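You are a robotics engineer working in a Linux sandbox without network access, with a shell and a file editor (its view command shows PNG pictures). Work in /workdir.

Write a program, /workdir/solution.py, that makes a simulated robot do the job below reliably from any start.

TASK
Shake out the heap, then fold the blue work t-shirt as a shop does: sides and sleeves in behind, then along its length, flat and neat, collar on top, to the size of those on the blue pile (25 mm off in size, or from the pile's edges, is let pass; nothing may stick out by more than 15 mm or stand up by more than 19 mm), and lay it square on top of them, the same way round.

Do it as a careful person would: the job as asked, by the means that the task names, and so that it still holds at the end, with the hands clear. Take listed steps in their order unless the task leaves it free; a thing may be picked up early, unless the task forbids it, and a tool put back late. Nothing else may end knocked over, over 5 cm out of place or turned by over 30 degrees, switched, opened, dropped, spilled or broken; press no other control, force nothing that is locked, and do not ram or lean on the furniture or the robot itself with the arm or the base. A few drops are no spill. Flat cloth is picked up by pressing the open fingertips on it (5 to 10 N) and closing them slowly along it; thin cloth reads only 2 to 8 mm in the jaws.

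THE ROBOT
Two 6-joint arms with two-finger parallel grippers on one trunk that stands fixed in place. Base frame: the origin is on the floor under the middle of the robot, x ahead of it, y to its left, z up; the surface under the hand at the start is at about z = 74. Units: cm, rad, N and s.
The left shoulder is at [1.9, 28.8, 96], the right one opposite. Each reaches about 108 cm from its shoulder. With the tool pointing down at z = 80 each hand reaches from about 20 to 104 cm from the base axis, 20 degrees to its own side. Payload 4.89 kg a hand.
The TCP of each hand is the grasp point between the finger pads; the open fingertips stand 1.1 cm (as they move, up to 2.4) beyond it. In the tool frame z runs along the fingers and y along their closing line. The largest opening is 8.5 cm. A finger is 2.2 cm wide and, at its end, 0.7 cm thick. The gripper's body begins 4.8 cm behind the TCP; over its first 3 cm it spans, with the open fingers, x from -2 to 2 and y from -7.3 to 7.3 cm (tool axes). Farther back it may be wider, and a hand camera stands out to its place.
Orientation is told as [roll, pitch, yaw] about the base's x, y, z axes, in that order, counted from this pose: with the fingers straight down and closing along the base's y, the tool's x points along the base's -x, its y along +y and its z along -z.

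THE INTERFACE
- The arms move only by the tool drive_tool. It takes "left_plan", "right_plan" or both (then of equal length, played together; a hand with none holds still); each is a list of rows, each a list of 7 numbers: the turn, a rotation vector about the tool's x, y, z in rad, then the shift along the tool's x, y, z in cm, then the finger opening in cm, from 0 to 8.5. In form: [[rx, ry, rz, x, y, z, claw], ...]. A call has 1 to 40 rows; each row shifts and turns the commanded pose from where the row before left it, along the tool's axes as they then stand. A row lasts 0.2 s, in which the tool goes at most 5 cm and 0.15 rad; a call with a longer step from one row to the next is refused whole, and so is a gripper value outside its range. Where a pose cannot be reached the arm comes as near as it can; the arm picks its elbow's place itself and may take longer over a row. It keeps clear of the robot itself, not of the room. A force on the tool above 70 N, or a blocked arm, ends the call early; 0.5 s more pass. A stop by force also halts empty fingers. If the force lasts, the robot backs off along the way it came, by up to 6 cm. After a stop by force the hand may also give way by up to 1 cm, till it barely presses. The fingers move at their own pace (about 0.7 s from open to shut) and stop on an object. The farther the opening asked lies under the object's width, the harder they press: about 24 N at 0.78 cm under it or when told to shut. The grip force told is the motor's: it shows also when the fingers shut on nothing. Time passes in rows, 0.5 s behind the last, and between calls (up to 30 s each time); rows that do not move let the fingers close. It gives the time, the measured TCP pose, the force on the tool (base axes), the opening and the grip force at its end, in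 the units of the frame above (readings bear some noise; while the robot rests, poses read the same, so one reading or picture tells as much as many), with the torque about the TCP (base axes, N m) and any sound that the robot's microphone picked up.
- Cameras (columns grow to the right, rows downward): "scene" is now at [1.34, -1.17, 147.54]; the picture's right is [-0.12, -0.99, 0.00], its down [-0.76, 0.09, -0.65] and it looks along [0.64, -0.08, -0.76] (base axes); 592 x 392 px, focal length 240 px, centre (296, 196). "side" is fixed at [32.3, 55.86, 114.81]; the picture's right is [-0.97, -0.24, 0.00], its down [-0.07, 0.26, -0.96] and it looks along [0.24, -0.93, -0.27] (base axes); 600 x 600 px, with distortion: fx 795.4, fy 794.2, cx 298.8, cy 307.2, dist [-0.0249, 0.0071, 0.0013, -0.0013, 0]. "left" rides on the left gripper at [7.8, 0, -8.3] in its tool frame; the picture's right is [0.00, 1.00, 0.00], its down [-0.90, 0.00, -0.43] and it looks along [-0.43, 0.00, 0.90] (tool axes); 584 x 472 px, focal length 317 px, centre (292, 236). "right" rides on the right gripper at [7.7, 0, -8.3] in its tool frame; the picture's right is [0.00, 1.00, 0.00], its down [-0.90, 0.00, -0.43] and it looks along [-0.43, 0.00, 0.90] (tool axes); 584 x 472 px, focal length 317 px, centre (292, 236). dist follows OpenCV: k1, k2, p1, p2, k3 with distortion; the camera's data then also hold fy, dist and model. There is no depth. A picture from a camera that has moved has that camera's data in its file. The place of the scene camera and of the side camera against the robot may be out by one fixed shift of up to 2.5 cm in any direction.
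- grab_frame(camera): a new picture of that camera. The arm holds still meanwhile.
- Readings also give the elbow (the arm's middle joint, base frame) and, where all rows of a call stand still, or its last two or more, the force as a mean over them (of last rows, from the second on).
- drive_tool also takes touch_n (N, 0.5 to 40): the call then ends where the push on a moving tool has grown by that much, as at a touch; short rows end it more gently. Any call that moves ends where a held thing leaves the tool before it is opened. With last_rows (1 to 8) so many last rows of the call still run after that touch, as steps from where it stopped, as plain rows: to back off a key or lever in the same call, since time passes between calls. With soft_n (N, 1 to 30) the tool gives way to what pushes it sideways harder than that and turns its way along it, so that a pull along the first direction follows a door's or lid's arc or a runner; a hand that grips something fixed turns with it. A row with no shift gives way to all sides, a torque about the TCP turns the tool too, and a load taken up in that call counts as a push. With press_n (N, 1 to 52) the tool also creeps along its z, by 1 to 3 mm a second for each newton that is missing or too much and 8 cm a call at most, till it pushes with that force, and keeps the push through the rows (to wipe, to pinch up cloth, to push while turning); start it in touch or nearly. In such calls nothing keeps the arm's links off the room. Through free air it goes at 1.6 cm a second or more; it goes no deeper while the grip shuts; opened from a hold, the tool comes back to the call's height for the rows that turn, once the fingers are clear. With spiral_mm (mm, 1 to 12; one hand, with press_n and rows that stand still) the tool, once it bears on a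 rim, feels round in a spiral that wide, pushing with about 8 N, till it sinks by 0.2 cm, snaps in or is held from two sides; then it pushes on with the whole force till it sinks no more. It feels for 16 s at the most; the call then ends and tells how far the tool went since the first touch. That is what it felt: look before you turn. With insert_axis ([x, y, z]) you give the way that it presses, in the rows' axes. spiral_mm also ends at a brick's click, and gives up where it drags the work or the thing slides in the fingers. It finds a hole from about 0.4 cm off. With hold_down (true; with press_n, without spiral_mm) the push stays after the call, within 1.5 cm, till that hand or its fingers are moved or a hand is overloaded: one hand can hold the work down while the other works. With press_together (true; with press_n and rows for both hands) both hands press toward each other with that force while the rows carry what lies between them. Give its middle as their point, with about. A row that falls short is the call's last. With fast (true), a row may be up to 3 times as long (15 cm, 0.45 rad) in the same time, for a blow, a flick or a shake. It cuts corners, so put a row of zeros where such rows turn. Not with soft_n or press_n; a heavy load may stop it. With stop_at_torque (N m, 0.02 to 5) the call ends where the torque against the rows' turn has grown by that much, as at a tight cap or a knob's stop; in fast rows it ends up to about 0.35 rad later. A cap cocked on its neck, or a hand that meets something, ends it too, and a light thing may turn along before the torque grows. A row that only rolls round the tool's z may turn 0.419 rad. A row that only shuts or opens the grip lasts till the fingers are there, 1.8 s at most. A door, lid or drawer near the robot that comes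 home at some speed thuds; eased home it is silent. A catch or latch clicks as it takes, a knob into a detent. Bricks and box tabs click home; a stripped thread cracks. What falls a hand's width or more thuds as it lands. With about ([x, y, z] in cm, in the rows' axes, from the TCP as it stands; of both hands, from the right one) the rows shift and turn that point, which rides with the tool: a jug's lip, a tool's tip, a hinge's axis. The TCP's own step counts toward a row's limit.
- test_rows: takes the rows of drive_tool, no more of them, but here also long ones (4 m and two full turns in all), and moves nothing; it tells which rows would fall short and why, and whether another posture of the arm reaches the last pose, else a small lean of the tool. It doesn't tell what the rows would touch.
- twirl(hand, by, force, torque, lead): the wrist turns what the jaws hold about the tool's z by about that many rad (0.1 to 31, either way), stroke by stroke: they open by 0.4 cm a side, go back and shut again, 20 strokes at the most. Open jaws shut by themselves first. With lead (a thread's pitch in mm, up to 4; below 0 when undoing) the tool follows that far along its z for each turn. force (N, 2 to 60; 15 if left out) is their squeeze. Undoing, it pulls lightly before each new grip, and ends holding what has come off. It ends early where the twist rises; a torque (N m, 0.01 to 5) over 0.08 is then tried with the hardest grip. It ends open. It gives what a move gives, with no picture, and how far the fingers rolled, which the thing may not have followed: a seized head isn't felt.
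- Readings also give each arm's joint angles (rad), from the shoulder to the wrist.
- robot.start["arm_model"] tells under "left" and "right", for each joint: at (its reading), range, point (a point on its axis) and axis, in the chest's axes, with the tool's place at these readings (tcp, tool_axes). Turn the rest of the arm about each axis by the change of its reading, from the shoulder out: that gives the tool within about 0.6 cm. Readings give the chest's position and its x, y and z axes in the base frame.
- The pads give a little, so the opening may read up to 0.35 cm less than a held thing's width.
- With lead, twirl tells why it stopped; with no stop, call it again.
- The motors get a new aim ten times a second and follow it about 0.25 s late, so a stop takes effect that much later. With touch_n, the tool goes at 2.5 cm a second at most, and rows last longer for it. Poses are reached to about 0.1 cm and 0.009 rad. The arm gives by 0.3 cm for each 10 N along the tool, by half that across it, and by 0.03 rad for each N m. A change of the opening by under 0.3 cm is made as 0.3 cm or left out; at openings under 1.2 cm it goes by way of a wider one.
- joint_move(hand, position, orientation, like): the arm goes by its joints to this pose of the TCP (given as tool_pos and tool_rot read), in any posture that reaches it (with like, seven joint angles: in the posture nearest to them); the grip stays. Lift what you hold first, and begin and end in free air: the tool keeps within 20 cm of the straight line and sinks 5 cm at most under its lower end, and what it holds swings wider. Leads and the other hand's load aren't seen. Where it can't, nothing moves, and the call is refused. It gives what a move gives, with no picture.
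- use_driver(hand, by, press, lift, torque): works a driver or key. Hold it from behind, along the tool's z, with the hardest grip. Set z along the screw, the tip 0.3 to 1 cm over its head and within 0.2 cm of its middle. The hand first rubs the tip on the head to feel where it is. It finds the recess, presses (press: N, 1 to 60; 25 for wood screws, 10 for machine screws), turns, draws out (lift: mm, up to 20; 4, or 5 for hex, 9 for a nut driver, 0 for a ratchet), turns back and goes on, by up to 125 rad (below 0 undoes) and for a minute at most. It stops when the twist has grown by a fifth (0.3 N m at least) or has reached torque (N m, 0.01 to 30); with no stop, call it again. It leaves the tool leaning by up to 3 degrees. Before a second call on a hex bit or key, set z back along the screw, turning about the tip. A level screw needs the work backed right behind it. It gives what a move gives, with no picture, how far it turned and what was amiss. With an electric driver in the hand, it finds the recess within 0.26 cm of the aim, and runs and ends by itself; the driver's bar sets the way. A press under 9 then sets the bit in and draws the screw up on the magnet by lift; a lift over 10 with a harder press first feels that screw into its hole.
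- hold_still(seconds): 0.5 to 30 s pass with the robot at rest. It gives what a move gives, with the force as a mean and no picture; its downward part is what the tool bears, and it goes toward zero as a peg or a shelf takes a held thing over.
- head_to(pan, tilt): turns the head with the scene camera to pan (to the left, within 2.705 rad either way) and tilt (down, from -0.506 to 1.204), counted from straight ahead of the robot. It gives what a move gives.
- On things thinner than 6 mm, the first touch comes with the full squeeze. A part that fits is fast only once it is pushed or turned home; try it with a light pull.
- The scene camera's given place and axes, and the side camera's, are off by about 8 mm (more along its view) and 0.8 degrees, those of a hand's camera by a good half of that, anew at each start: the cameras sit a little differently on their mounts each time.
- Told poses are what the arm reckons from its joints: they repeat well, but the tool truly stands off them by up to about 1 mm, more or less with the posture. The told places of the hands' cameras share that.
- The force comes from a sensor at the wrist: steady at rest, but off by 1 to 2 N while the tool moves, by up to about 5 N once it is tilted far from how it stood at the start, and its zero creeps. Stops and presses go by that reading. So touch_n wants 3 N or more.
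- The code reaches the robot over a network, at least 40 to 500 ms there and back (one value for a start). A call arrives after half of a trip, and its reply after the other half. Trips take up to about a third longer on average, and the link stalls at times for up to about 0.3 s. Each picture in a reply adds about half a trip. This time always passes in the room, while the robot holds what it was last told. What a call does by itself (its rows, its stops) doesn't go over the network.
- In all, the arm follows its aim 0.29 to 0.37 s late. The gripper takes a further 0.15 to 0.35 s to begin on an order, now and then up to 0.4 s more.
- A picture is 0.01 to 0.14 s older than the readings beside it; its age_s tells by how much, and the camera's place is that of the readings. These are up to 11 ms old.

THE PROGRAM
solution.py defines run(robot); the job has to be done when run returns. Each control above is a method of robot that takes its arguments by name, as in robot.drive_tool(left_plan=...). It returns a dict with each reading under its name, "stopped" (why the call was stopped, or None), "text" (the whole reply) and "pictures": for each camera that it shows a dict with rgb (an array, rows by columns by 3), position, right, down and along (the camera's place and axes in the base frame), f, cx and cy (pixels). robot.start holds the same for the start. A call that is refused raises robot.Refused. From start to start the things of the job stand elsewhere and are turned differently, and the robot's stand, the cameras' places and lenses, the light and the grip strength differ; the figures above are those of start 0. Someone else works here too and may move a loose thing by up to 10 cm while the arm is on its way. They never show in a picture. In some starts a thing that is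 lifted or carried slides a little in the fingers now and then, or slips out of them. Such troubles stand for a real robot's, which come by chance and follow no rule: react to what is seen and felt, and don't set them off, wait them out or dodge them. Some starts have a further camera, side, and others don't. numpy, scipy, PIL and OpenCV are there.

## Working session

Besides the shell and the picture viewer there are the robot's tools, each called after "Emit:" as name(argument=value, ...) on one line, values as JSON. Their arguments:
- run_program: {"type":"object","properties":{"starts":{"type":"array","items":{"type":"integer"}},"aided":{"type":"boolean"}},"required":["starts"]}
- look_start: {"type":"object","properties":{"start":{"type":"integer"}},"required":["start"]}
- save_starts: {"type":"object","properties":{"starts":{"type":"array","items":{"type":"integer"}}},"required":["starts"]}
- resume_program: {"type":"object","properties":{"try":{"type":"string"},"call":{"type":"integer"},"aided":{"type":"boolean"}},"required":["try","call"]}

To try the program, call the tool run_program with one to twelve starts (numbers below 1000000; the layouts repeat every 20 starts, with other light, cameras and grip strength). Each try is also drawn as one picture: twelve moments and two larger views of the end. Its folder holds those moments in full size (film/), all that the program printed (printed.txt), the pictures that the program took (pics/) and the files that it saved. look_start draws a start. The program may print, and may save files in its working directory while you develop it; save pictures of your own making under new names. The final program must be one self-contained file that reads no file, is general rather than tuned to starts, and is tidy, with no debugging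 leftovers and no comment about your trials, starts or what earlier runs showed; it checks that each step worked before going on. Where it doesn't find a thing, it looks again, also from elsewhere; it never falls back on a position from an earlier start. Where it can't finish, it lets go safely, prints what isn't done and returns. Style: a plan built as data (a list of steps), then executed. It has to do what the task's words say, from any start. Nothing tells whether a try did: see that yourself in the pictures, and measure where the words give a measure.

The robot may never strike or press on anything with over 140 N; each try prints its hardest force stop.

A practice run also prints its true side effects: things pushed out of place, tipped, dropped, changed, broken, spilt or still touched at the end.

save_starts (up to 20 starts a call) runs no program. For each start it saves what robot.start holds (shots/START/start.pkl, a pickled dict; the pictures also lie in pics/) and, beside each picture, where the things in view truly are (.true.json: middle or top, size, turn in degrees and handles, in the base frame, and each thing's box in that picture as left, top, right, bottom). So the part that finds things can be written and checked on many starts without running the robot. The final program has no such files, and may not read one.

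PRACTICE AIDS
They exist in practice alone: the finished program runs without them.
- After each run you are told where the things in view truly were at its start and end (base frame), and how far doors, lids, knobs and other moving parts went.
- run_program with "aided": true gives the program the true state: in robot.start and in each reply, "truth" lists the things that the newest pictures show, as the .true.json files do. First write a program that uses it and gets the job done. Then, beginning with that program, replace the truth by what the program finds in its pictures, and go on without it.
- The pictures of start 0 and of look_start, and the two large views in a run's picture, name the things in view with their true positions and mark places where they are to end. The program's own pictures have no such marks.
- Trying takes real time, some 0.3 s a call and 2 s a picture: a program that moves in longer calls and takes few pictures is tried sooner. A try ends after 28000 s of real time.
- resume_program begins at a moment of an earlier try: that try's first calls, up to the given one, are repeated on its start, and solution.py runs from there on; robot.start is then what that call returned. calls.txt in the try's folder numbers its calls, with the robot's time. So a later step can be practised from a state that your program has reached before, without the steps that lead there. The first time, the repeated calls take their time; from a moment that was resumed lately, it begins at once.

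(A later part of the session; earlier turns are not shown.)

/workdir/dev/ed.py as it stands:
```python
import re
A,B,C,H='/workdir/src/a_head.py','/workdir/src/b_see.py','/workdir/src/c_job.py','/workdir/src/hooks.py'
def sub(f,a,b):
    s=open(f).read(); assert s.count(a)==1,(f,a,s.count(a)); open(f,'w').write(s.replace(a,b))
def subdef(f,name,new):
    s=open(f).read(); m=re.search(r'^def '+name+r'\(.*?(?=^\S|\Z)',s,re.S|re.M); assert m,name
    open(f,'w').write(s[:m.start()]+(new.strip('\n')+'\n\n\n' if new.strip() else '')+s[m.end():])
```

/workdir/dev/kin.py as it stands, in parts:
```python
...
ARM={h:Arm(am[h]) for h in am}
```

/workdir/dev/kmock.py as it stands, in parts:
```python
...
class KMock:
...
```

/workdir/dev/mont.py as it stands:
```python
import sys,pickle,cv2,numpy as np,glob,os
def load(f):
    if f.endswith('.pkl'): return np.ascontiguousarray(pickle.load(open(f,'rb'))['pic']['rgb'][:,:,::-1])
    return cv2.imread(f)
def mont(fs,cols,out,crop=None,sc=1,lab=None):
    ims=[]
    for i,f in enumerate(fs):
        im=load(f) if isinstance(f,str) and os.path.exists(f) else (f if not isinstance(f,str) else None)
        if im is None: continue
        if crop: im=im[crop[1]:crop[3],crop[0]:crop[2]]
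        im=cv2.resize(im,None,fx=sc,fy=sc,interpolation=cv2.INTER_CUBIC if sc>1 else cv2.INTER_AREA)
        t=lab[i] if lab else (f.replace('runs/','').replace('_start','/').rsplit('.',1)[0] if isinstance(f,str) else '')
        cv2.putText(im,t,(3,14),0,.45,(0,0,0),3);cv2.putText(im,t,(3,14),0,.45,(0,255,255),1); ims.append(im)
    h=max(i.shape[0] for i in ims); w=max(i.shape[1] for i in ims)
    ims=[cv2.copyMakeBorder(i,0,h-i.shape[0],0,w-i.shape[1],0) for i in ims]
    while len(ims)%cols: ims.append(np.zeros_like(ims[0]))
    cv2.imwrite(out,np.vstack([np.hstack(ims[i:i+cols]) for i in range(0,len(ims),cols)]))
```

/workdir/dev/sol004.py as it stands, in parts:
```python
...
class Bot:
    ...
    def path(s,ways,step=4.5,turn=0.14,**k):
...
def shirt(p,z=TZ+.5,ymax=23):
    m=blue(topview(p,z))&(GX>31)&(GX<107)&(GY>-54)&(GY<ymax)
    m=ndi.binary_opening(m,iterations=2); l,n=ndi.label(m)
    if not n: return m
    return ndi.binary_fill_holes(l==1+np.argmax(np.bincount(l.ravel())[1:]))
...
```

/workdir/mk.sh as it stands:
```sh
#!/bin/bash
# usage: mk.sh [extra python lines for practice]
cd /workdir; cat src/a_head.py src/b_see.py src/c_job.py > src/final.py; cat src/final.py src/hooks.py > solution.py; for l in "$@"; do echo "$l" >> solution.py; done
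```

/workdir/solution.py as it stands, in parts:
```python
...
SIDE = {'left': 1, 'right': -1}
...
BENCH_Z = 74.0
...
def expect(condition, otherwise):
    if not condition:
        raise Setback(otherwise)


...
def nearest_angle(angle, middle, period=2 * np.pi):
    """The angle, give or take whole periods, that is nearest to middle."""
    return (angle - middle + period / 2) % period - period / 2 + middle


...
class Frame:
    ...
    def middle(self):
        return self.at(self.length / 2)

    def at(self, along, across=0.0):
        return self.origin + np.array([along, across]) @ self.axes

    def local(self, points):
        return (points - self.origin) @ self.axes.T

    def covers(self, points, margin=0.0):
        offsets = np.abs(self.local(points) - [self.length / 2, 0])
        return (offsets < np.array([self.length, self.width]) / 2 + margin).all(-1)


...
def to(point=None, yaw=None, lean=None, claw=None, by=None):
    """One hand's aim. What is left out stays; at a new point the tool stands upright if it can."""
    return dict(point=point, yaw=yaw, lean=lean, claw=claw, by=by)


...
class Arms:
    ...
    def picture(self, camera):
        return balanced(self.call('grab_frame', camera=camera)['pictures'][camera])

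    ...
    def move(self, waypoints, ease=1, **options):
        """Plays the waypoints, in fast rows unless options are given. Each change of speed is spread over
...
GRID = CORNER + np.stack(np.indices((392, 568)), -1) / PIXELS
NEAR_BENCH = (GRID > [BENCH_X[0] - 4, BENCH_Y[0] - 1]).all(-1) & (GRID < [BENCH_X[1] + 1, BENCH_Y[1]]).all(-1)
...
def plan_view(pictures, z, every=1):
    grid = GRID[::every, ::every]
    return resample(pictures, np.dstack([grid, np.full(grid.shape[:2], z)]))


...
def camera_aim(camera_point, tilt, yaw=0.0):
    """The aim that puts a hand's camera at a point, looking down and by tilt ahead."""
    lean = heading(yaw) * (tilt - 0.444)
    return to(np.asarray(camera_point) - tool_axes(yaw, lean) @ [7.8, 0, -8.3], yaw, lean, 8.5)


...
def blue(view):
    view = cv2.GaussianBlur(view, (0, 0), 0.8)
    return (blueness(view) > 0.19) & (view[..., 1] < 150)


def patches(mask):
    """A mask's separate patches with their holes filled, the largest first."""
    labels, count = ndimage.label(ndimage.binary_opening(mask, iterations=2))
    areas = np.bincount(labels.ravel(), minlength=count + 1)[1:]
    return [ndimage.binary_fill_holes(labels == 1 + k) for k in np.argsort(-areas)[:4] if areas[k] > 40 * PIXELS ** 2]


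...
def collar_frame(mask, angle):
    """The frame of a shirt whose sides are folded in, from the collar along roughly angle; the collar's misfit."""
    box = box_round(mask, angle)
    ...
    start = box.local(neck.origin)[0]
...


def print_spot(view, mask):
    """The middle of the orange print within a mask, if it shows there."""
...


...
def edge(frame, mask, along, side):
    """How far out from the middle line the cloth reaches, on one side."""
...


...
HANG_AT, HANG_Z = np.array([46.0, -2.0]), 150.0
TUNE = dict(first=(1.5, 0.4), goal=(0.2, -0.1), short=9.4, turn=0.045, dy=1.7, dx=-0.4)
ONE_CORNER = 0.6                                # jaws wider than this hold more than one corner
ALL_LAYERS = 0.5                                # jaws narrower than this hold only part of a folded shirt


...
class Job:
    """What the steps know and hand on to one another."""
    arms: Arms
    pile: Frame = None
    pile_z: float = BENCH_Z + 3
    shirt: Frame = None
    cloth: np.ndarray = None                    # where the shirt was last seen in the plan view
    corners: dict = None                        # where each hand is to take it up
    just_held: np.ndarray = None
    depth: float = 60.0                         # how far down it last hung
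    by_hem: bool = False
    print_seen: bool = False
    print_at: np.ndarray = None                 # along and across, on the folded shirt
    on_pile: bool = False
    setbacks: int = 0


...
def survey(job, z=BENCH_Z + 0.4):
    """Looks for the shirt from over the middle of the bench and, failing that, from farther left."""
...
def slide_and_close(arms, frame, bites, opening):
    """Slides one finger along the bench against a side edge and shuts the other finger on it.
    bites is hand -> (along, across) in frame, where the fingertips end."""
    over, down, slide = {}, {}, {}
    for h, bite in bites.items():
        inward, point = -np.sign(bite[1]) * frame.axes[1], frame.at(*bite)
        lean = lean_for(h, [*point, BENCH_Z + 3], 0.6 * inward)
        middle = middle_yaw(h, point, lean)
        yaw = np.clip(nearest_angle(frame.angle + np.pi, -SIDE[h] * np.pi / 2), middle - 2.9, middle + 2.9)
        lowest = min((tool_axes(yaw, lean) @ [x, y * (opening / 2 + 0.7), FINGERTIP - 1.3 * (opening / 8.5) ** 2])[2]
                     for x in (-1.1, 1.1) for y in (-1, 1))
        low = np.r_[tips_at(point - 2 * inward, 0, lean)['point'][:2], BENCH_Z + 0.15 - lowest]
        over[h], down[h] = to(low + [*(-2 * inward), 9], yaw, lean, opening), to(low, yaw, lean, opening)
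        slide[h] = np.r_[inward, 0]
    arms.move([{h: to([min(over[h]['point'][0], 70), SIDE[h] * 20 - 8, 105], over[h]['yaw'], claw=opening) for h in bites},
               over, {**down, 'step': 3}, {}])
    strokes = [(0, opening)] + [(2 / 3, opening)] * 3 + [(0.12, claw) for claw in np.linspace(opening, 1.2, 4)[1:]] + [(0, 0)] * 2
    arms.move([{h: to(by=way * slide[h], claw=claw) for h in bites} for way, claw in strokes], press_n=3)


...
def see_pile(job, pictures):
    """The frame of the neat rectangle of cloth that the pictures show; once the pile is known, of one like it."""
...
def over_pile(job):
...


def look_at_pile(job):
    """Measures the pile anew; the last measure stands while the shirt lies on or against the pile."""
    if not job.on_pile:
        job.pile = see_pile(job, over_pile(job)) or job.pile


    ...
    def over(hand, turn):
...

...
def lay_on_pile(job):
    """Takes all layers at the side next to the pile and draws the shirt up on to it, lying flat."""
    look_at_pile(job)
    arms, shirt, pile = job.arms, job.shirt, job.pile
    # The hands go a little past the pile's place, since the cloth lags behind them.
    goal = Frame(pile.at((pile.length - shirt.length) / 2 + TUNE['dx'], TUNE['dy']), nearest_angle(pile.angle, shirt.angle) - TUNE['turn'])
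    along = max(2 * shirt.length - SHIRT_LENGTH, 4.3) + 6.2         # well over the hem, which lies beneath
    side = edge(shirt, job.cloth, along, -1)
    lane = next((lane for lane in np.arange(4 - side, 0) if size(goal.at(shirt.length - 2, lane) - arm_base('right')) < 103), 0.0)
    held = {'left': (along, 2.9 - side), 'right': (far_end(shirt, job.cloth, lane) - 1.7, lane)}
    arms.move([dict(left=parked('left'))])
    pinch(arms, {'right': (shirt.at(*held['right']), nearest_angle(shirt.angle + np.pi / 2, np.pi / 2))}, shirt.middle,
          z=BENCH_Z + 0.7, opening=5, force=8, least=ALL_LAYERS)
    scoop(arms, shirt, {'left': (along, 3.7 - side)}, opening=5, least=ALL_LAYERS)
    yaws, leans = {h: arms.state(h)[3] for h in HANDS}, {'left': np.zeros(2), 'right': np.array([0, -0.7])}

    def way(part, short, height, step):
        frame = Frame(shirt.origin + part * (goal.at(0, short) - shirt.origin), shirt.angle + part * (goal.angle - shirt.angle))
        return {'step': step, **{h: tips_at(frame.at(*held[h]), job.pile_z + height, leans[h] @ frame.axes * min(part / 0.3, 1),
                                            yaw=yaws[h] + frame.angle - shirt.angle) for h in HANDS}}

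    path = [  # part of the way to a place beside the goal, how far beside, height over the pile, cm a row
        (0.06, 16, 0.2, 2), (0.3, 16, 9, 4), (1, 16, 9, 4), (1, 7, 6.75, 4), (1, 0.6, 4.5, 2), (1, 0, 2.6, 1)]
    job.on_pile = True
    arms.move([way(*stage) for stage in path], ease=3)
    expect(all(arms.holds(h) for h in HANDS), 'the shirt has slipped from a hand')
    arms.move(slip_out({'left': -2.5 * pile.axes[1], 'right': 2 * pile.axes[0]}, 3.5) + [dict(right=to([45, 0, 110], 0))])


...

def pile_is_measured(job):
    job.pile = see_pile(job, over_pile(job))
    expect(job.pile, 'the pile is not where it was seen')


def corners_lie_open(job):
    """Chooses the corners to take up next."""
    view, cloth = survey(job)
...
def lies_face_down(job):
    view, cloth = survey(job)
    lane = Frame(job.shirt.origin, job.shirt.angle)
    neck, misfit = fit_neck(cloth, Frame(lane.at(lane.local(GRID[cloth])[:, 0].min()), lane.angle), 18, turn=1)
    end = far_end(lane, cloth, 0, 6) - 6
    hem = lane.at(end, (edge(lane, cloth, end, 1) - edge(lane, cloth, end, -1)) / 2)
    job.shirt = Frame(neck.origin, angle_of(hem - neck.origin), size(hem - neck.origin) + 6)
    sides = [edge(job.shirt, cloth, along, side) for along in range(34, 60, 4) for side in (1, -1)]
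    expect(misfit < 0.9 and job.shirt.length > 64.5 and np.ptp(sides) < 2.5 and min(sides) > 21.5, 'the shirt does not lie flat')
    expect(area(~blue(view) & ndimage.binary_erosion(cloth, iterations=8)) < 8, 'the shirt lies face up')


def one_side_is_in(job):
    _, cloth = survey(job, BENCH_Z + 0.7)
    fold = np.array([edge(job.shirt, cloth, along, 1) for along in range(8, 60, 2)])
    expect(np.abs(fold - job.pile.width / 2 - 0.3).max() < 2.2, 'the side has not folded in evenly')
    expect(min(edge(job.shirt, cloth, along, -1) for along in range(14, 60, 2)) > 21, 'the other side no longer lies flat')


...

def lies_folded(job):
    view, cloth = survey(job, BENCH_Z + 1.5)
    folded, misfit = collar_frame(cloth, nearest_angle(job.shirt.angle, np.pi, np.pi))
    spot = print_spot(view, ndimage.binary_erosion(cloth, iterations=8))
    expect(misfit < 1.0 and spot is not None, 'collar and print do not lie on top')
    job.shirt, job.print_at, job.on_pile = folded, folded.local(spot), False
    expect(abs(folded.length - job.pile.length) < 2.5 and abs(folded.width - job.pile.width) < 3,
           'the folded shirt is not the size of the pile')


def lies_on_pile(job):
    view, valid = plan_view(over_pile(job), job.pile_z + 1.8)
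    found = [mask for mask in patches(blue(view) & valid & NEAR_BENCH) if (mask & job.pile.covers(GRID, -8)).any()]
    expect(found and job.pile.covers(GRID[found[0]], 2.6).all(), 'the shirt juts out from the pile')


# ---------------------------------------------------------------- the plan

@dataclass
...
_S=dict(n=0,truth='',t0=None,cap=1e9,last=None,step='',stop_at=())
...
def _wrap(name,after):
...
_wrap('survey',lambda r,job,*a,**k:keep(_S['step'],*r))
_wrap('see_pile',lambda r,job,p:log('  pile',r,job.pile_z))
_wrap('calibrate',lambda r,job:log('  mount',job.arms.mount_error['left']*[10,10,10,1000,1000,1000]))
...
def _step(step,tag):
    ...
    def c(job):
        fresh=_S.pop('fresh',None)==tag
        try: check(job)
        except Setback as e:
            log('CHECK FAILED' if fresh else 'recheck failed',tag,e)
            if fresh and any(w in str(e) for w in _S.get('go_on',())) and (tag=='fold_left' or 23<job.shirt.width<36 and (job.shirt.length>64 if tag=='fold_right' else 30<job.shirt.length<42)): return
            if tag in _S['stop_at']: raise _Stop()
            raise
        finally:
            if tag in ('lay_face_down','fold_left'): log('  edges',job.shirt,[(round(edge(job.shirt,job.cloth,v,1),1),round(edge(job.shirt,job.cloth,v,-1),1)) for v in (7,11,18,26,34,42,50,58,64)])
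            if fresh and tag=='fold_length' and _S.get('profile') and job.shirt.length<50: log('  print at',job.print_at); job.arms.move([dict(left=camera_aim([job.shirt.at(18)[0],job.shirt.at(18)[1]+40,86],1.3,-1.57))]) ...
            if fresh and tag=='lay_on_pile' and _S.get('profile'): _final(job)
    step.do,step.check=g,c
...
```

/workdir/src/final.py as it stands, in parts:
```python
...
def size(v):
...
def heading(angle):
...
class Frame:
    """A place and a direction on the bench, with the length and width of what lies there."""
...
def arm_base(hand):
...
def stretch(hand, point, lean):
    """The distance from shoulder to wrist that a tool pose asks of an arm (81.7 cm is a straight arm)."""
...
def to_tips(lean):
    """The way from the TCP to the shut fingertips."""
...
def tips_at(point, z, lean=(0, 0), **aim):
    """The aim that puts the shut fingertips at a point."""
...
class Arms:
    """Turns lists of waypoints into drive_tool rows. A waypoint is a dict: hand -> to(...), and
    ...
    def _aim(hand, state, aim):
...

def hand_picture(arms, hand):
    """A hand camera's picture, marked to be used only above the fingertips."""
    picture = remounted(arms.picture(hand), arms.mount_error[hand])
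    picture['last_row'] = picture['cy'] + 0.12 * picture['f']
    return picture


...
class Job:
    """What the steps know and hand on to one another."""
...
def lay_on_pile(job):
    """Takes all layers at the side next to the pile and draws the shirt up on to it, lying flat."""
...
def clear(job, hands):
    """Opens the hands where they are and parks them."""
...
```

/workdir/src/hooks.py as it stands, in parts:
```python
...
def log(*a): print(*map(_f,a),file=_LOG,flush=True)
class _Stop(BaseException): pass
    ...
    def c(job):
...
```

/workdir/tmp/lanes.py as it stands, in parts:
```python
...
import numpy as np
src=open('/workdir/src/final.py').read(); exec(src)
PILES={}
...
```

```bash
cd /workdir; python - <<'EOF'
import sys; sys.path.insert(0,'src')
from final import *
np.set_printoptions(precision=2,suppress=True)
for d in (100,103,104,105,106,107,108,109):
  for z in (80.4,87):
    p=arm_base('right')+d*heading(np.radians(68)); wish=0.7*heading(np.radians(72))
    st=Arms._aim('right',np.zeros(7),tips_at(p,z,wish,yaw=-1.9))
    print(d,z,st[:3]+to_tips(st[4:6])-[*p,z],'lean',round(size(st[4:6]),2),'stretch',round(stretch('right',st[:3],st[4:6]),1))
EOF
sed -n 1,118p dev/sim.py | cut -c1-220 | head -70
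```

```text
100 80.4 [0. 0. 0.] lean 0.7 stretch 74.1
100 87 [0. 0. 0.] lean 0.7 stretch 74.3
103 80.4 [0. 0. 0.] lean 0.7 stretch 77.2
103 87 [0. 0. 0.] lean 0.7 stretch 77.3
104 80.4 [0. 0. 0.] lean 0.7 stretch 78.2
104 87 [0. 0. 0.] lean 0.7 stretch 78.3
105 80.4 [ 0. -0. -0.] lean 0.76 stretch 78.4
105 87 [ 0. -0. -0.] lean 0.76 stretch 78.4
106 80.4 [0.01 0.02 0.02] lean 0.86 stretch 78.4
106 87 [ 0. -0. -0.] lean 0.84 stretch 78.5
107 80.4 [ 0. -0. -0.] lean 1.05 stretch 78.6
107 87 [0.02 0.03 0.05] lean 0.95 stretch 78.5
108 80.4 [ 0. -0. -0.] lean 1.05 stretch 79.6
108 87 [ 0. -0. -0.] lean 1.1 stretch 78.9
109 80.4 [ 0. -0. -0.] lean 1.05 stretch 80.6
109 87 [ 0. -0. -0.] lean 1.1 stretch 79.9
"""The kinematic mock with my cloth model under it."""
import os; os.environ['OMP_NUM_THREADS']=os.environ['OPENBLAS_NUM_THREADS']='1'
import sys; sys.path.insert(0,'/workdir/dev')
import mock,inspect,copy
from mock import KMock,ARM,Rot,caps,segd,camera,pile_of,R2,pickle,R0
import cloth; from cloth import *
from mont import mont
class Box:
    def __init__(s,c,a): s.c,s.a=c,a
    def covers(s,P): return (np.abs((P-s.c)@R2(s.a))<[18.3,14]).all(1)
def draw(cl,p,bg,flip):
    X=cl.x-p['position']; z=X@p['along']; U=np.c_[p['cx']+p['f']*(X@p['right'])/np.maximum(z,1),p['cy']+p['f']*(X@p['down'])/np.maximum(z,1)]; H,W=bg.shape[:2]
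    Z=np.zeros((H,W)); ID=np.full((H,W),-1); UV=np.zeros((H,W,2)); N=cross(X[cl.T[:,1]]-X[cl.T[:,0]],X[cl.T[:,2]]-X[cl.T[:,0]]); N/=np.linalg.norm(N,axis=1)[:,None]+1e-9
    for t,tri in enumerate(cl.T):
        if z[tri].min()<2: continue
        u=U[tri]; lo=np.maximum(np.floor(u.min(0)).astype(int),0); hi=np.minimum(np.ceil(u.max(0)).astype(int)+1,(W,H)); a,b=u[1]-u[0],u[2]-u[0]; D=a[0]*b[1]-a[1]*b[0]
        if (hi<=lo).any() or abs(D)<1e-3: continue
        px,py=np.arange(lo[0],hi[0])[None]-u[0,0],np.arange(lo[1],hi[1])[:,None]-u[0,1]; q=(px*b[1]-py*b[0])/D; r=(py*a[0]-px*a[1])/D; B=np.dstack([1-q-r,q,r])
        w=B@(1/z[tri]); sl=np.s_[lo[1]:hi[1],lo[0]:hi[0]]; m=(B.min(2)>-.03)&(w>Z[sl]); Z[sl][m]=w[m]; ID[sl][m]=t; UV[sl][m]=B[m]@cl.P[tri]
    face=dot(N,X[cl.T[:,0]])<0; sh=.55+.45*np.abs(N@[.25,.25,.93]); col=np.array([62,90,130.])*(sh[ID]*(1+.04*np.sin(UV[...,1]*2*np.pi/1.24)))[...,None]
    col[(face[ID]==flip)&(np.abs(UV[...,0]-16)<1.8)&(np.abs(UV[...,1])<6)]=(220,140,90)
    ID[(ID>=0)&(Z<1e-3)]=-1
    return np.where((ID>=0)[...,None],col,bg).astype('u1')
class Sim(KMock):
    def __init__(s,n,flip=False,**kw):
        KMock.__init__(s,n,None); s.cl=Cloth(**{**dict(hinge=1,c=2),**kw}); c,a=pile_of(n); s.cl.pile=(Box(c,a),77.8); s.tex=mock.texture([],(c,a)); s.flip=flip
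        s.pose={h:ARM[h].fk(s.q[h])[:2] for h in ARM}; s.aim={h:[s.pose[h]]*30 for h in ARM}; s.jaw=dict(s.w); s.tie={}; s.film=[]; s.quiet=0; s.F={h:np.zeros(3) for h in ARM}; s.gap=9; s.clock=0; s.layers={}; s.verbose=
    def rep(s,**k):
        o=KMock.rep(s,**k)
        for h in ARM: o[h+'_grip_width']=s.w[h] or (.33*s.layers[h] if h in s.tie else 0.); o[h+'_wrist_force']=s.F[h].tolist()
        return o
    def grab_frame(s,camera):
        p=mock.camera(s,camera); a=mock.render(p,s.tex,74)['rgb']; b=mock.render(p,s.tex,77.3)['rgb']; isp=lambda i:(i[...,1]<140.5)&(np.abs(i[...,2].astype(int)-i[...,0])>30)
        a[isp(a)]=(150,146,130); a[isp(b)]=b[isp(b)]; return s.rep(pictures={camera:{**p,'rgb':draw(s.cl,p,a,s.flip)}})
    def fingers(s):
        F=[]
        for h in ARM:
            x,Q=s.pose[h]; tip=2.4-1.3*(s.jaw[h]/8.5)**2; L=np.array([(a,b*(s.jaw[h]/2+.35),tip-.4-c) for a in(-.7,.7) for b in(-1,1) for c in(0,.9,1.8,3)])
            F.append(x+L@Q.T+(0 if h not in s.tie and s.jaw[h]>1.5 and not s.pressing else [0,0,500]))
        return np.vstack(F)
    pressing=False
    def touch(s,_): return False
    def tick(s):
        cl=s.cl; F0=s.fingers(); old=dict(s.pose)
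        for h in ARM:
            A=s.aim[h]=s.aim[h][-30:]; u,_,v=np.linalg.svd(np.mean([a[1] for a in A],0)); s.pose[h]=(np.mean([a[0] for a in A],0),u@v); s.jaw[h]+=np.clip(s.w[h]-s.jaw[h],-.1,.1)
            if h in s.tie and s.jaw[h]>1.0 and s.w[h]>0: del s.tie[h]; s.F[h]=np.zeros(3)
        F1=s.fingers(); F0=np.where(np.abs(F1-F0)>50,F1,F0); ties=[]; s.clock+=1
        for h,t in s.tie.items():
            L0=t['L']+(t['L0']-t['L'])*t['u']; t['u']=max(t['u']-.012,0); L1=t['L']+(t['L0']-t['L'])*t['u']; X1=s.pose[h][0]+L1@s.pose[h][1].T
            ties.append((t['W'],t['Wt'],old[h][0]+L0@old[h][1].T,X1,t['k'])); s.F[h]=-(t['k']*(X1-t['W']@cl.x)).sum(0)/2.4e6
        if not ties and s.quiet>25 and cKDTree(cl.x).query(F1,distance_upper_bound=2)[0].min()>2: return
        cl.step(8,F0=F0,F1=F1,ties=ties); s.quiet=s.quiet+1 if np.percentile(np.abs(cl.v).max(1),99)<1.5 and not ties else 0
        if s.clock%25==0: s.film.append((s.n+1,cl.x.astype('f'),{h:s.pose[h] for h in ARM}))
    def under(s,X):
        tri=s.cl.x[s.cl.T]; a,b,r=tri[:,1,:2]-tri[:,0,:2],tri[:,2,:2]-tri[:,0,:2],X[:2]-tri[:,0,:2]; D=a[:,0]*b[:,1]-a[:,1]*b[:,0]+1e-9
        p,q=(r[:,0]*b[:,1]-r[:,1]*b[:,0])/D,(r[:,1]*a[:,0]-r[:,0]*a[:,1])/D; B=np.c_[1-p-q,p,q]; t=np.where(B.min(1)>=0)[0]; return t,B[t]
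    def grip(s,h,opening):
        x,Q=s.pose[h]; tip=x+Q[:,2]*2.2; ey=Q[:,1]*[1,1,0]; ey/=np.linalg.norm(ey); ex=np.cross(ey,[0,0,-1]); rows=[]; L=[]; n=0
        for a in(-.8,.8):
            for b,to,up in((-.38,-.25,0),(0,0,.3*opening),(.38,.25,0)):
                t,B=s.under(tip+ex*a+ey*b*opening); n=max(n,len(t)); z=dot(B,s.cl.x[s.cl.T[t],2])
                for r,k in enumerate(np.argsort(z)): w=np.zeros(s.cl.n); w[s.cl.T[t[k]]]=B[k]; rows.append(w); L.append(tip+ex*a+ey*to*(1+r*1.5)+[0,0,up+.45*r+.15])
        if not rows: return
        W=sp.csr_matrix(np.array(rows)); s.layers[h]=n; s.tie[h]=dict(W=W,Wt=W.T.tocsr(),L=(np.array(L)-x)@Q,L0=(W@s.cl.x-x)@Q,u=1.,k=1.6e6/max(np.linalg.eigvalsh((W@W.T).toarray()).max(),1))
        if s.verbose: print('   grip',h,'layers',n,np.unique((W@s.cl.P/3).round()*3,axis=0).astype(int).tolist())
    def scoop(s,h):
        x,Q=s.pose[h]; tip=x+Q[:,2]*2.2; up=Q[:,1]*np.sign(Q[2,1]); n=up*[1,1,0]; n/=np.linalg.norm(n); ex=np.cross(n,[0,0,1]); fx=Q[:,0]*np.sign(Q[:,0]@ex); rows=[]; L=[]; N=0
        for a in(-.8,.8):
            for b in(0,1.3):
```

```bash
cd /workdir; python - <<'EOF'
import glob,re,ast,numpy as np
n=0
for f in sorted(glob.glob('runs/0[12]*/log.txt')):
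    L=open(f).read(); P=[t for m in re.findall(r'true pile (.*)',L) for t in ast.literal_eval(m) if t[0][2]>76]
    if P:
        n+=1; c=np.array([t[0][:2] for t in P])
        if np.ptp(c,axis=0).max()>.5: print(f,'pile',c[0],c[-1])
    s=L.split('pinch')[0]; S=re.findall(r'#(\d+) pic \w+ (\[.*\])',s)
    if len(S)>1:
        a=np.array([ast.literal_eval(x[1])[2] for x in S])
        if np.ptp(a,axis=0).max()>1.5: print(f,'heap',[(x[0],ast.literal_eval(x[1])[2]) for x in S])
print(n)
EOF
```

```text
runs/015_start4/log.txt heap [('2', [35.8, -9.4, 74.2]), ('13', [36.0, -9.3, 74.2]), ('29', [75.3, 53.4, 78.1])]
runs/017_start4/log.txt heap [('2', [35.8, -9.4, 74.2]), ('12', [85.7, -7.2, 74.2])]
runs/018_start4/log.txt heap [('2', [35.8, -9.4, 74.2]), ('12', [94.4, -6.5, 74.6])]
runs/019_start4/log.txt heap [('2', [35.8, -9.4, 74.2]), ('12', [98.4, -6.3, 74.2])]
runs/020_start4/log.txt heap [('2', [35.8, -9.4, 74.2]), ('10', [97.8, -5.9, 74.2])]
26
```

```bash
cd /workdir; cat > tmp/e23.py <<'EOF'
import sys; sys.path.insert(0,'dev')
from ed import *
sub(C,"first=(1.5, 0.4), goal=(0.2, -0.1), short=9.4, turn=0.045, dy=1.7, dx=-0.4","first=(0.8, 0.0), goal=(-0.4, -0.5), short=9.4, turn=0.025, dy=1.45, dx=-0.4")
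sub(C,"""    arms.move([{h: to([min(over[h]['point'][0], 70), SIDE[h] * 20 - 8, 105], over[h]['yaw'], claw=opening) for h in bites},
               over, {**down, 'step': 3}, {}])
""","""    arms.move([aside, over, {**down, 'step': 3}, {}])
""")
sub(C,"    over, down, slide = {}, {}, {}\n","    aside, over, down, slide = {}, {}, {}, {}\n")
sub(C,"""        over[h], down[h] = to(low + [*(-2 * inward), 9]""","""        aside[h] = to([min(low[0], 70), low[1] + 12 * SIDE[h], 105], yaw, claw=opening)
        over[h], down[h] = to(low + [*(-2 * inward), 9]""")
sub(C,"arm_base('right')) < 103), 0.0)","arm_base('right')) < 106.3), 0.0)")
sub(C,"z=BENCH_Z + 0.7, opening=5, force=8, least=ALL_LAYERS)","z=BENCH_Z + 0.7, opening=5, force=8, least=TWO_LAYERS)")
sub(C,"""ALL_LAYERS = 0.5                                # jaws narrower than this hold only part of a folded shirt
""","""TWO_LAYERS, ALL_LAYERS = 0.3, 0.5               # jaws narrower than this hold less of a folded shirt
""")
sub(C,"""    print_at: np.ndarray = None                 # along and across, on the folded shirt
""","")
sub(C,"""    pile_z: float = BENCH_Z + 3
""","""    pile_z: float = BENCH_Z + 3
    pile_print: np.ndarray = None               # along and across, on the pile
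""")
subdef(C,'pile_is_measured','''
def pile_is_measured(job):
    pictures = over_pile(job)
    job.pile = see_pile(job, pictures)
    expect(job.pile, 'the pile is not where it was seen')
    job.pile_print = print_on_pile(job, pictures, job.pile_z)
''')
sub(C,'''def look_at_pile(job):''','''def print_on_pile(job, pictures, z):
    """Where the print lies on the pile's top shirt, along and across."""
    view, valid = plan_view(pictures, z)
    spot = print_spot(view, valid & job.pile.covers(GRID, -4))
    expect(spot is not None, 'no print shows on top of the pile')
    return job.pile.local(spot)


def look_at_pile(job):''')
subdef(C,'lies_on_pile','''
def lies_on_pile(job):
    pictures, z = over_pile(job), job.pile_z + 2.5
    view, valid = plan_view(pictures, z)
    found = [mask for mask in patches(blue(view) & valid & NEAR_BENCH) if (mask & job.pile.covers(GRID, -8)).any()]
    expect(found and job.pile.covers(GRID[found[0]], 2.8).all(), 'the shirt juts out from the pile')
    expect(size(print_on_pile(job, pictures, z) - job.pile_print) < 2.5, "the shirt's print does not lie over the pile's")
''')
subdef(C,'lies_folded','''
def lies_folded(job):
    view, cloth = survey(job, BENCH_Z + 1.5)
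    folded, misfit = collar_frame(cloth, nearest_angle(job.shirt.angle, np.pi, np.pi))
    expect(misfit < 1.0 and print_spot(view, ndimage.binary_erosion(cloth, iterations=8)) is not None,
           'collar and print do not lie on top')
    job.shirt, job.on_pile = folded, False
    excess = np.array([folded.length - job.pile.length, folded.width - job.pile.width]) - LOFT
    expect(np.abs(excess).max() < 2.3, 'the folded shirt is not the size of the pile')
''')
sub(C,"TWO_LAYERS, ALL","LOFT = 0.8                                      # a freshly folded shirt looks this much larger than one on the pile\nTWO_LAYERS, ALL")
sub(C,"""    expect(misfit < 0.9 and job.shirt.length > 64.5 and np.ptp(sides) < 2.5 and min(sides) > 21.5, 'the shirt does not lie flat')
""","""    sleeves = [max(edge(job.shirt, cloth, along, side) for along in range(12, 20)) for side in (1, -1)]
    expect(misfit < 0.9 and job.shirt.length > 65 and np.ptp(sides) < 2.5 and min(sides) > 21.5, 'the shirt does not lie flat')
    expect(min(sleeves) > 26.3, 'a sleeve does not lie out')
""")
sub(C,"np.abs(fold - job.pile.width / 2 - 0.3).max() < 2.2","np.abs(fold - job.pile.width / 2).max() < 2.3")
sub(H,"""            if fresh and tag=='fold_length' and _S.get('profile') and job.shirt.length<50: log('  print at',job.print_at); job.arms.move([dict(left=camera_aim([job.shirt.at(18)[0],job.shirt.at(18)[1]+40,86],1.3,-1.57))]); job.arms.picture('left'); job.arms.move([dict(left=to(by=[0,0,25]))])
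""","")
subdef(H,'_final','''
def _stereo(job):
    for d in (-8,0,8): job.arms.move([dict(left=camera_aim([job.pile.middle[0],job.pile.middle[1]+d,job.pile_z+43],np.arctan(d/40)-.26,-1.57))]); job.arms.picture('left')
    log('STEREO',_S['n'])
def _final(job):
    P=job.pile; A=job.arms; _pickle.dump((P.origin,P.angle,P.length,P.width,job.pile_z,_S['n']),open('final.pkl','wb')); log('FINAL',P)
    _stereo(job)
    if 'pat' in TUNE and _S.get('ok'):
        for al,ac in ((11,-10),(32.5,-9)):
            o=TUNE['pat']; yaw=nearest_angle(P.angle+np.pi/2,-1.57,np.pi)
            A.move([dict(left=tips_at(P.at(al,ac),job.pile_z+10,yaw=yaw,claw=o)),dict(left=tips_at(P.at(al,ac),job.pile_z+2,yaw=yaw,claw=o),step=3)])
            A.move([dict(left=to(claw=c)) for c in ((o,o,o,o) if o else (0,0,2,4,6,6))],press_n=4); A.move([dict(left=to(by=[0,0,10]))])
        _stereo(job)
''')
sub(H,"        try: check(job)\n","        try: _S['ok']=0; check(job); _S['ok']=1\n")
sub(H,"_wrap('see_pile'","_wrap('print_on_pile',lambda r,*a:log('  print',r))\n_wrap('see_pile'")
EOF
python tmp/e23.py; ./mk.sh "_S.update(go_on=['evenly','size of'],profile=1,stop_at=('lay_on_pile',),by_start=[dict(pat=0)])"; cp solution.py tmp/loc/; cat dev/mock.py | cut -c1-260 | head -30;  grep -n "def pile_of" -A6 dev/*.py | cut -c1-240
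```

```text
import sys,os; sys.path.insert(0,'/workdir/dev')
from kmock import *
import cv2
CORNER=np.array([16.,-64.])
HALF=np.array([(2,0),(0,7.7),(6.8,21),(15.3,35),(28.4,28.8),(28,23.8),(69,23.8)]); OUT=np.vstack([HALF,HALF[:0:-1]*[1,-1]])
def R2(a): return np.array([[np.cos(a),-np.sin(a)],[np.sin(a),np.cos(a)]])
def texture(polys,pile):
    im=np.full((392,568,3),(60,70,70),'u1'); im[(32-16)*4:(109-16)*4,10*4:135*4]=(165,160,142)
    c,a=pile; box=(np.c_[OUT[:,0].clip(0,36),OUT[:,1].clip(-13.7,13.7)]*[-1,1]+[18,0]); box[[2,-2],0]=14.8; box=box@R2(a).T+c
    for P in [box]+polys: cv2.fillPoly(im,[((P-CORNER)[:,::-1]*4).astype('i4')],(62,90,130))
    cv2.circle(im,(int((c[1]+64)*4),int((c[0]+2-16)*4)),12,(220,140,90),-1)
    return im
def camera(s,cam):
    if cam=='scene': return dict(s.start['pictures']['scene'])
    x,Q,_,_=ARM[cam].fk(s.q[cam]); return dict(position=x+Q@[7.8,0,-8.3],right=Q@[0,1,0],down=Q@[-.903,0,-.429],along=Q@[-.429,0,.903],f=317,cx=292,cy=236,rgb=np.zeros((472,584,3),'u1'))
def render(p,tex,z=74.5,err=None):
    nominal=p
    if err: p=err(p)
    v,u=np.indices(p['rgb'].shape[:2]); d=((u-p['cx'])[..., None]*p['right']+(v-p['cy'])[..., None]*p['down'])/p['f']+p['along']
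    t=(z-p['position'][2])/np.minimum(d[...,2],-1e-3); X=(p['position'][:2]+t[...,None]*d[...,:2]-CORNER)*4
    return {**nominal,'rgb':cv2.remap(tex,X[...,1].astype('f'),X[...,0].astype('f'),cv2.INTER_LINEAR)}
def pile_of(n):
    import json,glob
    fs=sorted(glob.glob(f'/workdir/shots/{n}/pics/*.true.json'))
    ts=[x for f in fs for x in json.load(open(f))['things']]
    for f in glob.glob(f'/workdir/runs/00[34]_start{n}/t0.pkl'): ts+=pickle.load(open(f,'rb'))['truth']
    t=max([x for x in ts if x['name'].startswith('folded')],key=lambda x:x['centre'][2])
    return np.array(t['centre'][:2]),np.radians(t['yaw']+90)
dev/mock.py:22:def pile_of(n):
dev/mock.py-23-    import json,glob
dev/mock.py-24-    fs=sorted(glob.glob(f'/workdir/shots/{n}/pics/*.true.json'))
dev/mock.py-25-    ts=[x for f in fs for x in json.load(open(f))['things']]
dev/mock.py-26-    for f in glob.glob(f'/workdir/runs/00[34]_start{n}/t0.pkl'): ts+=pickle.load(open(f,'rb'))['truth']
dev/mock.py-27-    t=max([x for x in ts if x['name'].startswith('folded')],key=lambda x:x['centre'][2])
dev/mock.py-28-    return np.array(t['centre'][:2]),np.radians(t['yaw']+90)
```

```bash
cd /workdir; (python tmp/s9.py 19 0 > tmp/o1.txt 2>&1 &) ; python tmp/s9.py 0 0 > tmp/o0.txt 2>&1; sleep 10; cat tmp/o1.txt tmp/o0.txt; grep -E "CHECK|SETBACK|CRASH|print|STEREO" tmp/m1/log.txt tmp/m0/log.txt; sed -n '/STEP lay_on_pile/,$p' tmp/m1/log.txt | cut -c1-200
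```

```text
[  5. -13.  -6.   7.  -8.  17.]
fold in one side and sleeve 51 20
fold in the other side and sleeve 79 38
fold along the length 100 56
lay the shirt on the pile 132 88
[ -2.   2. -10.  -1.   6.  -4.]
fold in one side and sleeve 51 19
fold in the other side and sleeve 79 37
fold along the length 100 54
call 77 ['move', 'lay_on_pile', 'g', 'g'] {'arms': (3, [3.5, 6.0, 7.0])}
lay the shirt on the pile 131 94
tmp/m1/log.txt:  print [16.9,-0.6]
tmp/m1/log.txt:CHECK FAILED fold_length the folded shirt is not the size of the pile
tmp/m1/log.txt:  print [14.7,3.1]
tmp/m1/log.txt:CHECK FAILED lay_on_pile the shirt's print does not lie over the pile's
tmp/m1/log.txt:STEREO 89
tmp/m0/log.txt:  print [16.8,-0.1]
tmp/m0/log.txt:CHECK FAILED fold_length the folded shirt is not the size of the pile
tmp/m0/log.txt:  print [15.1,3.1]
tmp/m0/log.txt:CHECK FAILED lay_on_pile the shirt's print does not lie over the pile's
tmp/m0/log.txt:STEREO 89
STEP lay_on_pile F(102.3,-2.3,185.4deg,40.0x25.8)
#69 t=104.9 dt=1.7 n=5 r=0 |[64.6,44.6,115.2] w=8.5 F=[0,0,0] |[38.0,-38.0,132.0] w=4.0 F=[0,0,0] 
#71 t=106.0 dt=1.1 n=2 r=0 |[69.1,44.6,118.2] w=8.5 F=[0,0,0] |[38.0,-38.0,132.0] w=4.0 F=[0,0,0] 
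  neck (F(78.4,38.9,162.0deg,0.0x0.0),0.25)
  collar (F(78.4,38.8,162.0deg,36.8x27.6),0.25) ((13.8,13.8),(13.7,13.7),(13.7,13.6),(13.7,13.7),(13.7,13.8))
  pile F(78.4,38.8,162.0deg,36.8x27.6) 77.79
#73 t=107.5 dt=1.5 n=4 r=0 |[38.0,46.0,132.0] w=4.0 F=[0,0,0] |[38.0,-38.0,132.0] w=4.0 F=[0,0,0] 
  pinch (right) (([63.5,1.1],-1.48))
#74 t=110.0 dt=2.5 n=9 r=2 |[38.0,46.0,132.0] w=4.0 F=[0,0,0] |[63.5,1.1,77.5] w=5.0 F=[0,0,0] 
#75 t=115.0 dt=5.0 n=8 r=2 |[38.0,46.0,132.0] w=4.0 F=[0,0,0] |[63.5,1.0,76.6] w=1.32 F=[1,0,0] 
#76 t=118.3 dt=3.3 n=13 r=7 |[83.0,8.6,77.6] w=5.0 F=[0,0,0] |[63.5,1.0,76.6] w=1.32 F=[1,0,0] 
#77 t=122.3 dt=4.0 n=9 r=3 |[83.2,6.2,77.6] w=1.32 F=[0,0,0] |[63.5,1.0,76.6] w=1.32 F=[1,0,0] 
#78 t=128.6 dt=6.3 n=28 r=13 |[66.0,52.1,82.8] w=1.32 F=[-1,0,0] |[45.4,54.5,82.0] w=1.32 F=[0,0,0] 
#79 t=131.9 dt=3.3 n=13 r=5 |[66.8,54.2,95.1] w=3.5 F=[0,0,0] |[45.0,0.0,110.0] w=3.5 F=[0,0,0] 
#80 t=133.6 dt=1.7 n=5 r=0 |[64.6,44.5,115.2] w=8.5 F=[0,0,0] |[38.0,-38.0,132.0] w=4.0 F=[0,0,0] 
#82 t=134.7 dt=1.1 n=2 r=0 |[69.2,44.5,118.2] w=8.5 F=[0,0,0] |[38.0,-38.0,132.0] w=4.0 F=[0,0,0] 
  print [14.7,3.1]
CHECK FAILED lay_on_pile the shirt's print does not lie over the pile's
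FINAL F(78.4,38.8,162.0deg,36.8x27.6)
#84 t=136.6 dt=1.9 n=6 r=0 |[60.9,38.2,109.5] w=8.5 F=[0,0,0] |[38.0,-38.0,132.0] w=4.0 F=[0,0,0] 
#86 t=137.5 dt=0.9 n=1 r=0 |[60.9,44.0,109.4] w=8.5 F=[0,0,0] |[38.0,-38.0,132.0] w=4.0 F=[0,0,0] 
#88 t=138.4 dt=0.9 n=1 r=0 |[60.9,49.7,109.8] w=8.5 F=[0,0,0] |[38.0,-38.0,132.0] w=4.0 F=[0,0,0] 
STEREO 89
```

View /workdir/tmp/s1.png

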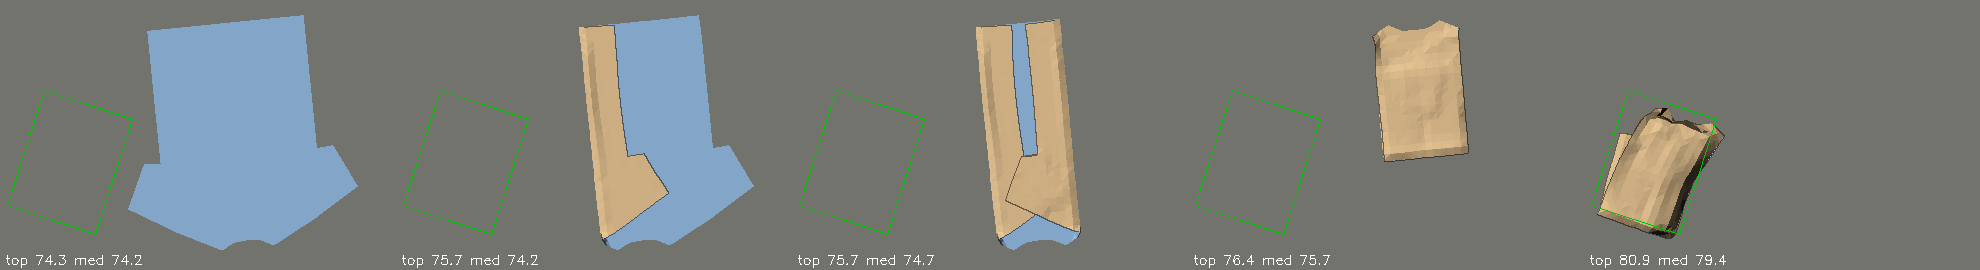

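```bash
cd /workdir; cat dev/kmock.py | cut -c1-260; sed -n '/STEP lay_on_pile/,$p' tmp/m0/log.txt | cut -c1-200 | head -14
```

```text
import sys,os; sys.path.insert(0,'/workdir/dev')
from kin import *
import kin,pickle
def segd(a,b,c,d):
    t=np.linspace(0,1,9)[:,None]; return np.linalg.norm((a+t*(b-a))[:,None]-(c+t*(d-c))[None],axis=2).min()
def caps(h,q):
    x,Q,P,A=ARM[h].fk(q); o=A[1]*(1 if h=='left' else -1)
    return [(P[1],P[2]-o*13.2,6),(P[2],P[3],5),(P[3]+o*3,P[4],4.5),(P[4]+(P[4]-x+Q[:,2]*24.2)*.3,x-Q[:,2]*24.2,4.2),(x-Q[:,2]*27,x-Q[:,2]*9,4.2),(x-Q[:,2]*8,x,3),(x+Q@[7.8,0,-8.3],x+Q@[7.8,0,-8.3],2.5),(x+Q@[0,5,-6],x+Q@[0,-5,-6],2.3)],P
class KMock:
    class Refused(Exception): pass
    def __init__(s,n,pics):
        s.start=pickle.load(open(f'/workdir/shots/{n}/start.pkl','rb')); s.t=0; s.pics=pics; s.n=0
        s.start['truth']=__import__('json').load(open(f'/workdir/shots/{n}/pics/000_scene.true.json'))['things']
        s.q={h:np.array(s.start[h+'_joint angles'])[[0,1,3,4,5,6]] for h in ARM}; s.w={h:8.5 for h in ARM}
    def rep(s,**k):
        s.n+=1; o=dict(t=round(s.t,1),stopped=None,text='',pictures={})
        for h in ARM:
            x,Q,_,_=ARM[h].fk(s.q[h]); o[h+'_tool_pos']=x.round(2).tolist(); o[h+'_tool_rot']=Rot.from_matrix(Q@R0.T).as_euler('xyz').tolist(); o[h+'_grip_width']=max(s.w[h],.35); o[h+'_wrist_force']=[0,0,0]
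        return {**o,**k}
    def head_to(s,**k): s.t+=1.2; return s.rep()
    def hold_still(s,seconds): s.t+=seconds; return s.rep()
    def grab_frame(s,camera):
        d=s.pics(camera,s); return s.rep(pictures={camera:d['pic']},truth=d['truth'])
    def drive_tool(s,fast=False,**k):
        pl={h:k[h+'_plan'] for h in ARM if h+'_plan' in k}; cur={h:ARM[h].fk(s.q[h])[:2] for h in pl}; N=len(list(pl.values())[0]); assert N<=40; msgs={}
        for i in range(N):
            for h in pl:
                r=np.array(pl[h][i]); assert np.linalg.norm(r[:3])<=.15*(3 if fast else 1)+1e-6 and np.linalg.norm(r[3:6])<=5*(3 if fast else 1)+1e-6 and 0<=r[6]<=8.5,r
                x,Q=cur[h]; cur[h]=(x+Q@r[3:6],Q@Rot.from_rotvec(r[:3]).as_matrix()); s.w[h]=r[6]
                q,e=ARM[h].ik(*cur[h],s.q[h]); dq=np.abs(q-s.q[h]).max(); s.q[h]=q
                if e>.4: msgs[h+' short']=(i,round(e,1),cur[h][0].round())
                if dq>.7: msgs[h+' jointstep']=(i,round(dq,2))
                if abs(np.sin(q[4]))<.2: msgs[h+' singular']=(i,)
            C={h:caps(h,s.q[h]) for h in ARM}
            if C['right'][1][3][1]<-52.5: msgs['right wall']=(i,C['right'][1][3].round())
            if C['left'][1][3][1]>61: msgs['left wall']=(i,C['left'][1][3].round())
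            for h in ARM:
                for a,b_,r in C[h][0]:
                    for p in (a,b_):
                        if p[0]+r>83 and p[2]+r>131: msgs[h+' shelf']=(i,p.round())
            g=min((segd(a,b_,c,d)-r-r2,ia,ib) for ia,(a,b_,r) in enumerate(C['left'][0]) for ib,(c,d,r2) in enumerate(C['right'][0]))
            if g[0]<4 and g[0]<msgs.get('arms',(0,[9]))[1][0]: msgs['arms']=(i,np.round(g,1).tolist())
                
            if 'touch_n' in k and s.touch(s): break
        s.t+=N*.2+.7
        if msgs: print('call',s.n+1,[f.function for f in __import__('inspect').stack()[4:8]],msgs)
        if 'touch_n' in k: return s.rep(stopped='touch')
        return s.rep()
STEP lay_on_pile F(102.5,-2.0,185.9deg,40.0x25.8)
#69 t=104.9 dt=1.7 n=5 r=0 |[59.8,43.5,115.2] w=8.5 F=[0,0,0] |[38.0,-38.0,132.0] w=4.0 F=[0,0,0] 
#71 t=106.0 dt=1.1 n=2 r=0 |[64.3,43.5,118.2] w=8.5 F=[0,0,0] |[38.0,-38.0,132.0] w=4.0 F=[0,0,0] 
  neck (F(74.5,42.8,178.5deg,0.0x0.0),0.3)
  collar (F(74.5,43.0,178.5deg,36.9x27.5),0.3) ((14.2,13.3),(13.8,13.4),(13.8,13.7),(13.7,13.9),(13.6,13.9))
  pile F(74.5,43.0,178.5deg,36.9x27.5) 77.8
#73 t=107.3 dt=1.3 n=3 r=0 |[38.0,46.0,132.0] w=4.0 F=[0,0,0] |[38.0,-38.0,132.0] w=4.0 F=[0,0,0] 
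  pinch (right) (([63.6,3.0],-1.47))
#74 t=109.8 dt=2.5 n=9 r=2 |[38.0,46.0,132.0] w=4.0 F=[0,0,0] |[63.6,3.0,77.5] w=5.0 F=[0,0,0] 
#75 t=114.8 dt=5.0 n=8 r=2 |[38.0,46.0,132.0] w=4.0 F=[0,0,0] |[63.6,3.0,76.6] w=1.32 F=[0,0,0] 
#76 t=118.1 dt=3.3 n=13 r=6 |[83.1,8.6,77.6] w=5.0 F=[0,0,0] |[63.6,3.0,76.6] w=1.32 F=[0,0,0] 
#77 t=122.1 dt=4.0 n=9 r=4 |[83.4,6.3,77.6] w=1.32 F=[0,0,0] |[63.6,3.0,76.6] w=1.32 F=[0,0,0] 
#78 t=128.0 dt=5.9 n=26 r=20 |[58.8,52.1,82.8] w=1.32 F=[0,0,0] |[38.6,50.8,82.2] w=1.32 F=[0,0,0] 
#79 t=131.1 dt=3.1 n=12 r=4 |[58.8,54.4,95.1] w=3.5 F=[0,0,0] |[45.0,0.0,110.0] w=3.5 F=[0,0,0] 
```

```bash
cd /workdir; cat > tmp/k1.py <<'EOF'
import sys; sys.path.insert(0,'/workdir/dev'); sys.path.insert(0,'/workdir/src'); sys.path.insert(0,'/workdir/tmp')
from kmock import *
import final as S, lanes
S.look_at_pile=lambda job:0
class M(KMock):
    def rep(s,**k):
        o=KMock.rep(s,**k)
        for h in ARM: o[h+'_grip_width']=max(s.w[h],.8)
        return o
for n,sh in [(11,(103.6,-6.3,176.6,35.2)),(19,(101.4,-3.2,180.8,37)),(3,(101.1,-2,187.5,38.1)),(3,(104,1.6,192,36)),(19,(98,-7,176,38.5)),(4,(104,-7,176,35)),(0,(98,2,193,38.5)),(6,(103,2,178,35))]:
    t=lanes.PILES[n]; a=np.radians(t[1]+270); c=np.array(t[0][:2]); print('==',n,sh)
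    m=M(0,None); job=S.Job(S.Arms(m)); job.pile=S.Frame(c-17.9*S.heading(a),a,35.8,27.5); job.pile_z=77.8
    job.shirt=S.Frame(np.array(sh[:2]),np.radians(sh[2]),sh[3],29); job.cloth=job.shirt.covers(S.GRID)
    S.over_pile.__globals__['hand_picture']=lambda *a:0; S.over_pile(job)
    S.lay_on_pile(job); S.over_pile(job); S.clear(job,S.HANDS)
EOF
./mk.sh; python tmp/k1.py
```

```text
== 11 (103.6, -6.3, 176.6, 35.2)
call 6 ['scoop', 'lay_on_pile', '<module>'] {'arms': (5, [3.3, 7.0, 4.0])}
call 7 ['scoop', 'lay_on_pile', '<module>'] {'arms': (6, [2.5, 6.0, 6.0])}
call 8 ['<module>'] {'arms': (2, [1.7, 6.0, 6.0])}
== 19 (101.4, -3.2, 180.8, 37)
== 3 (101.1, -2, 187.5, 38.1)
== 3 (104, 1.6, 192, 36)
== 19 (98, -7, 176, 38.5)
call 8 ['<module>'] {'arms': (2, [3.1, 6.0, 6.0])}
== 4 (104, -7, 176, 35)
call 6 ['scoop', 'lay_on_pile', '<module>'] {'arms': (5, [2.6, 7.0, 4.0])}
call 7 ['scoop', 'lay_on_pile', '<module>'] {'arms': (6, [1.9, 6.0, 6.0])}
call 8 ['<module>'] {'arms': (2, [1.2, 6.0, 6.0])}
call 9 ['<module>'] {'arms': (0, [2.4, 6.0, 6.0])}
== 0 (98, 2, 193, 38.5)
== 6 (103, 2, 178, 35)
call 7 ['scoop', 'lay_on_pile', '<module>'] {'arms': (8, [3.4, 6.0, 6.0])}
call 8 ['<module>'] {'arms': (2, [2.5, 6.0, 6.0])}
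call 9 ['<module>'] {'arms': (0, [3.9, 6.0, 6.0])}
```

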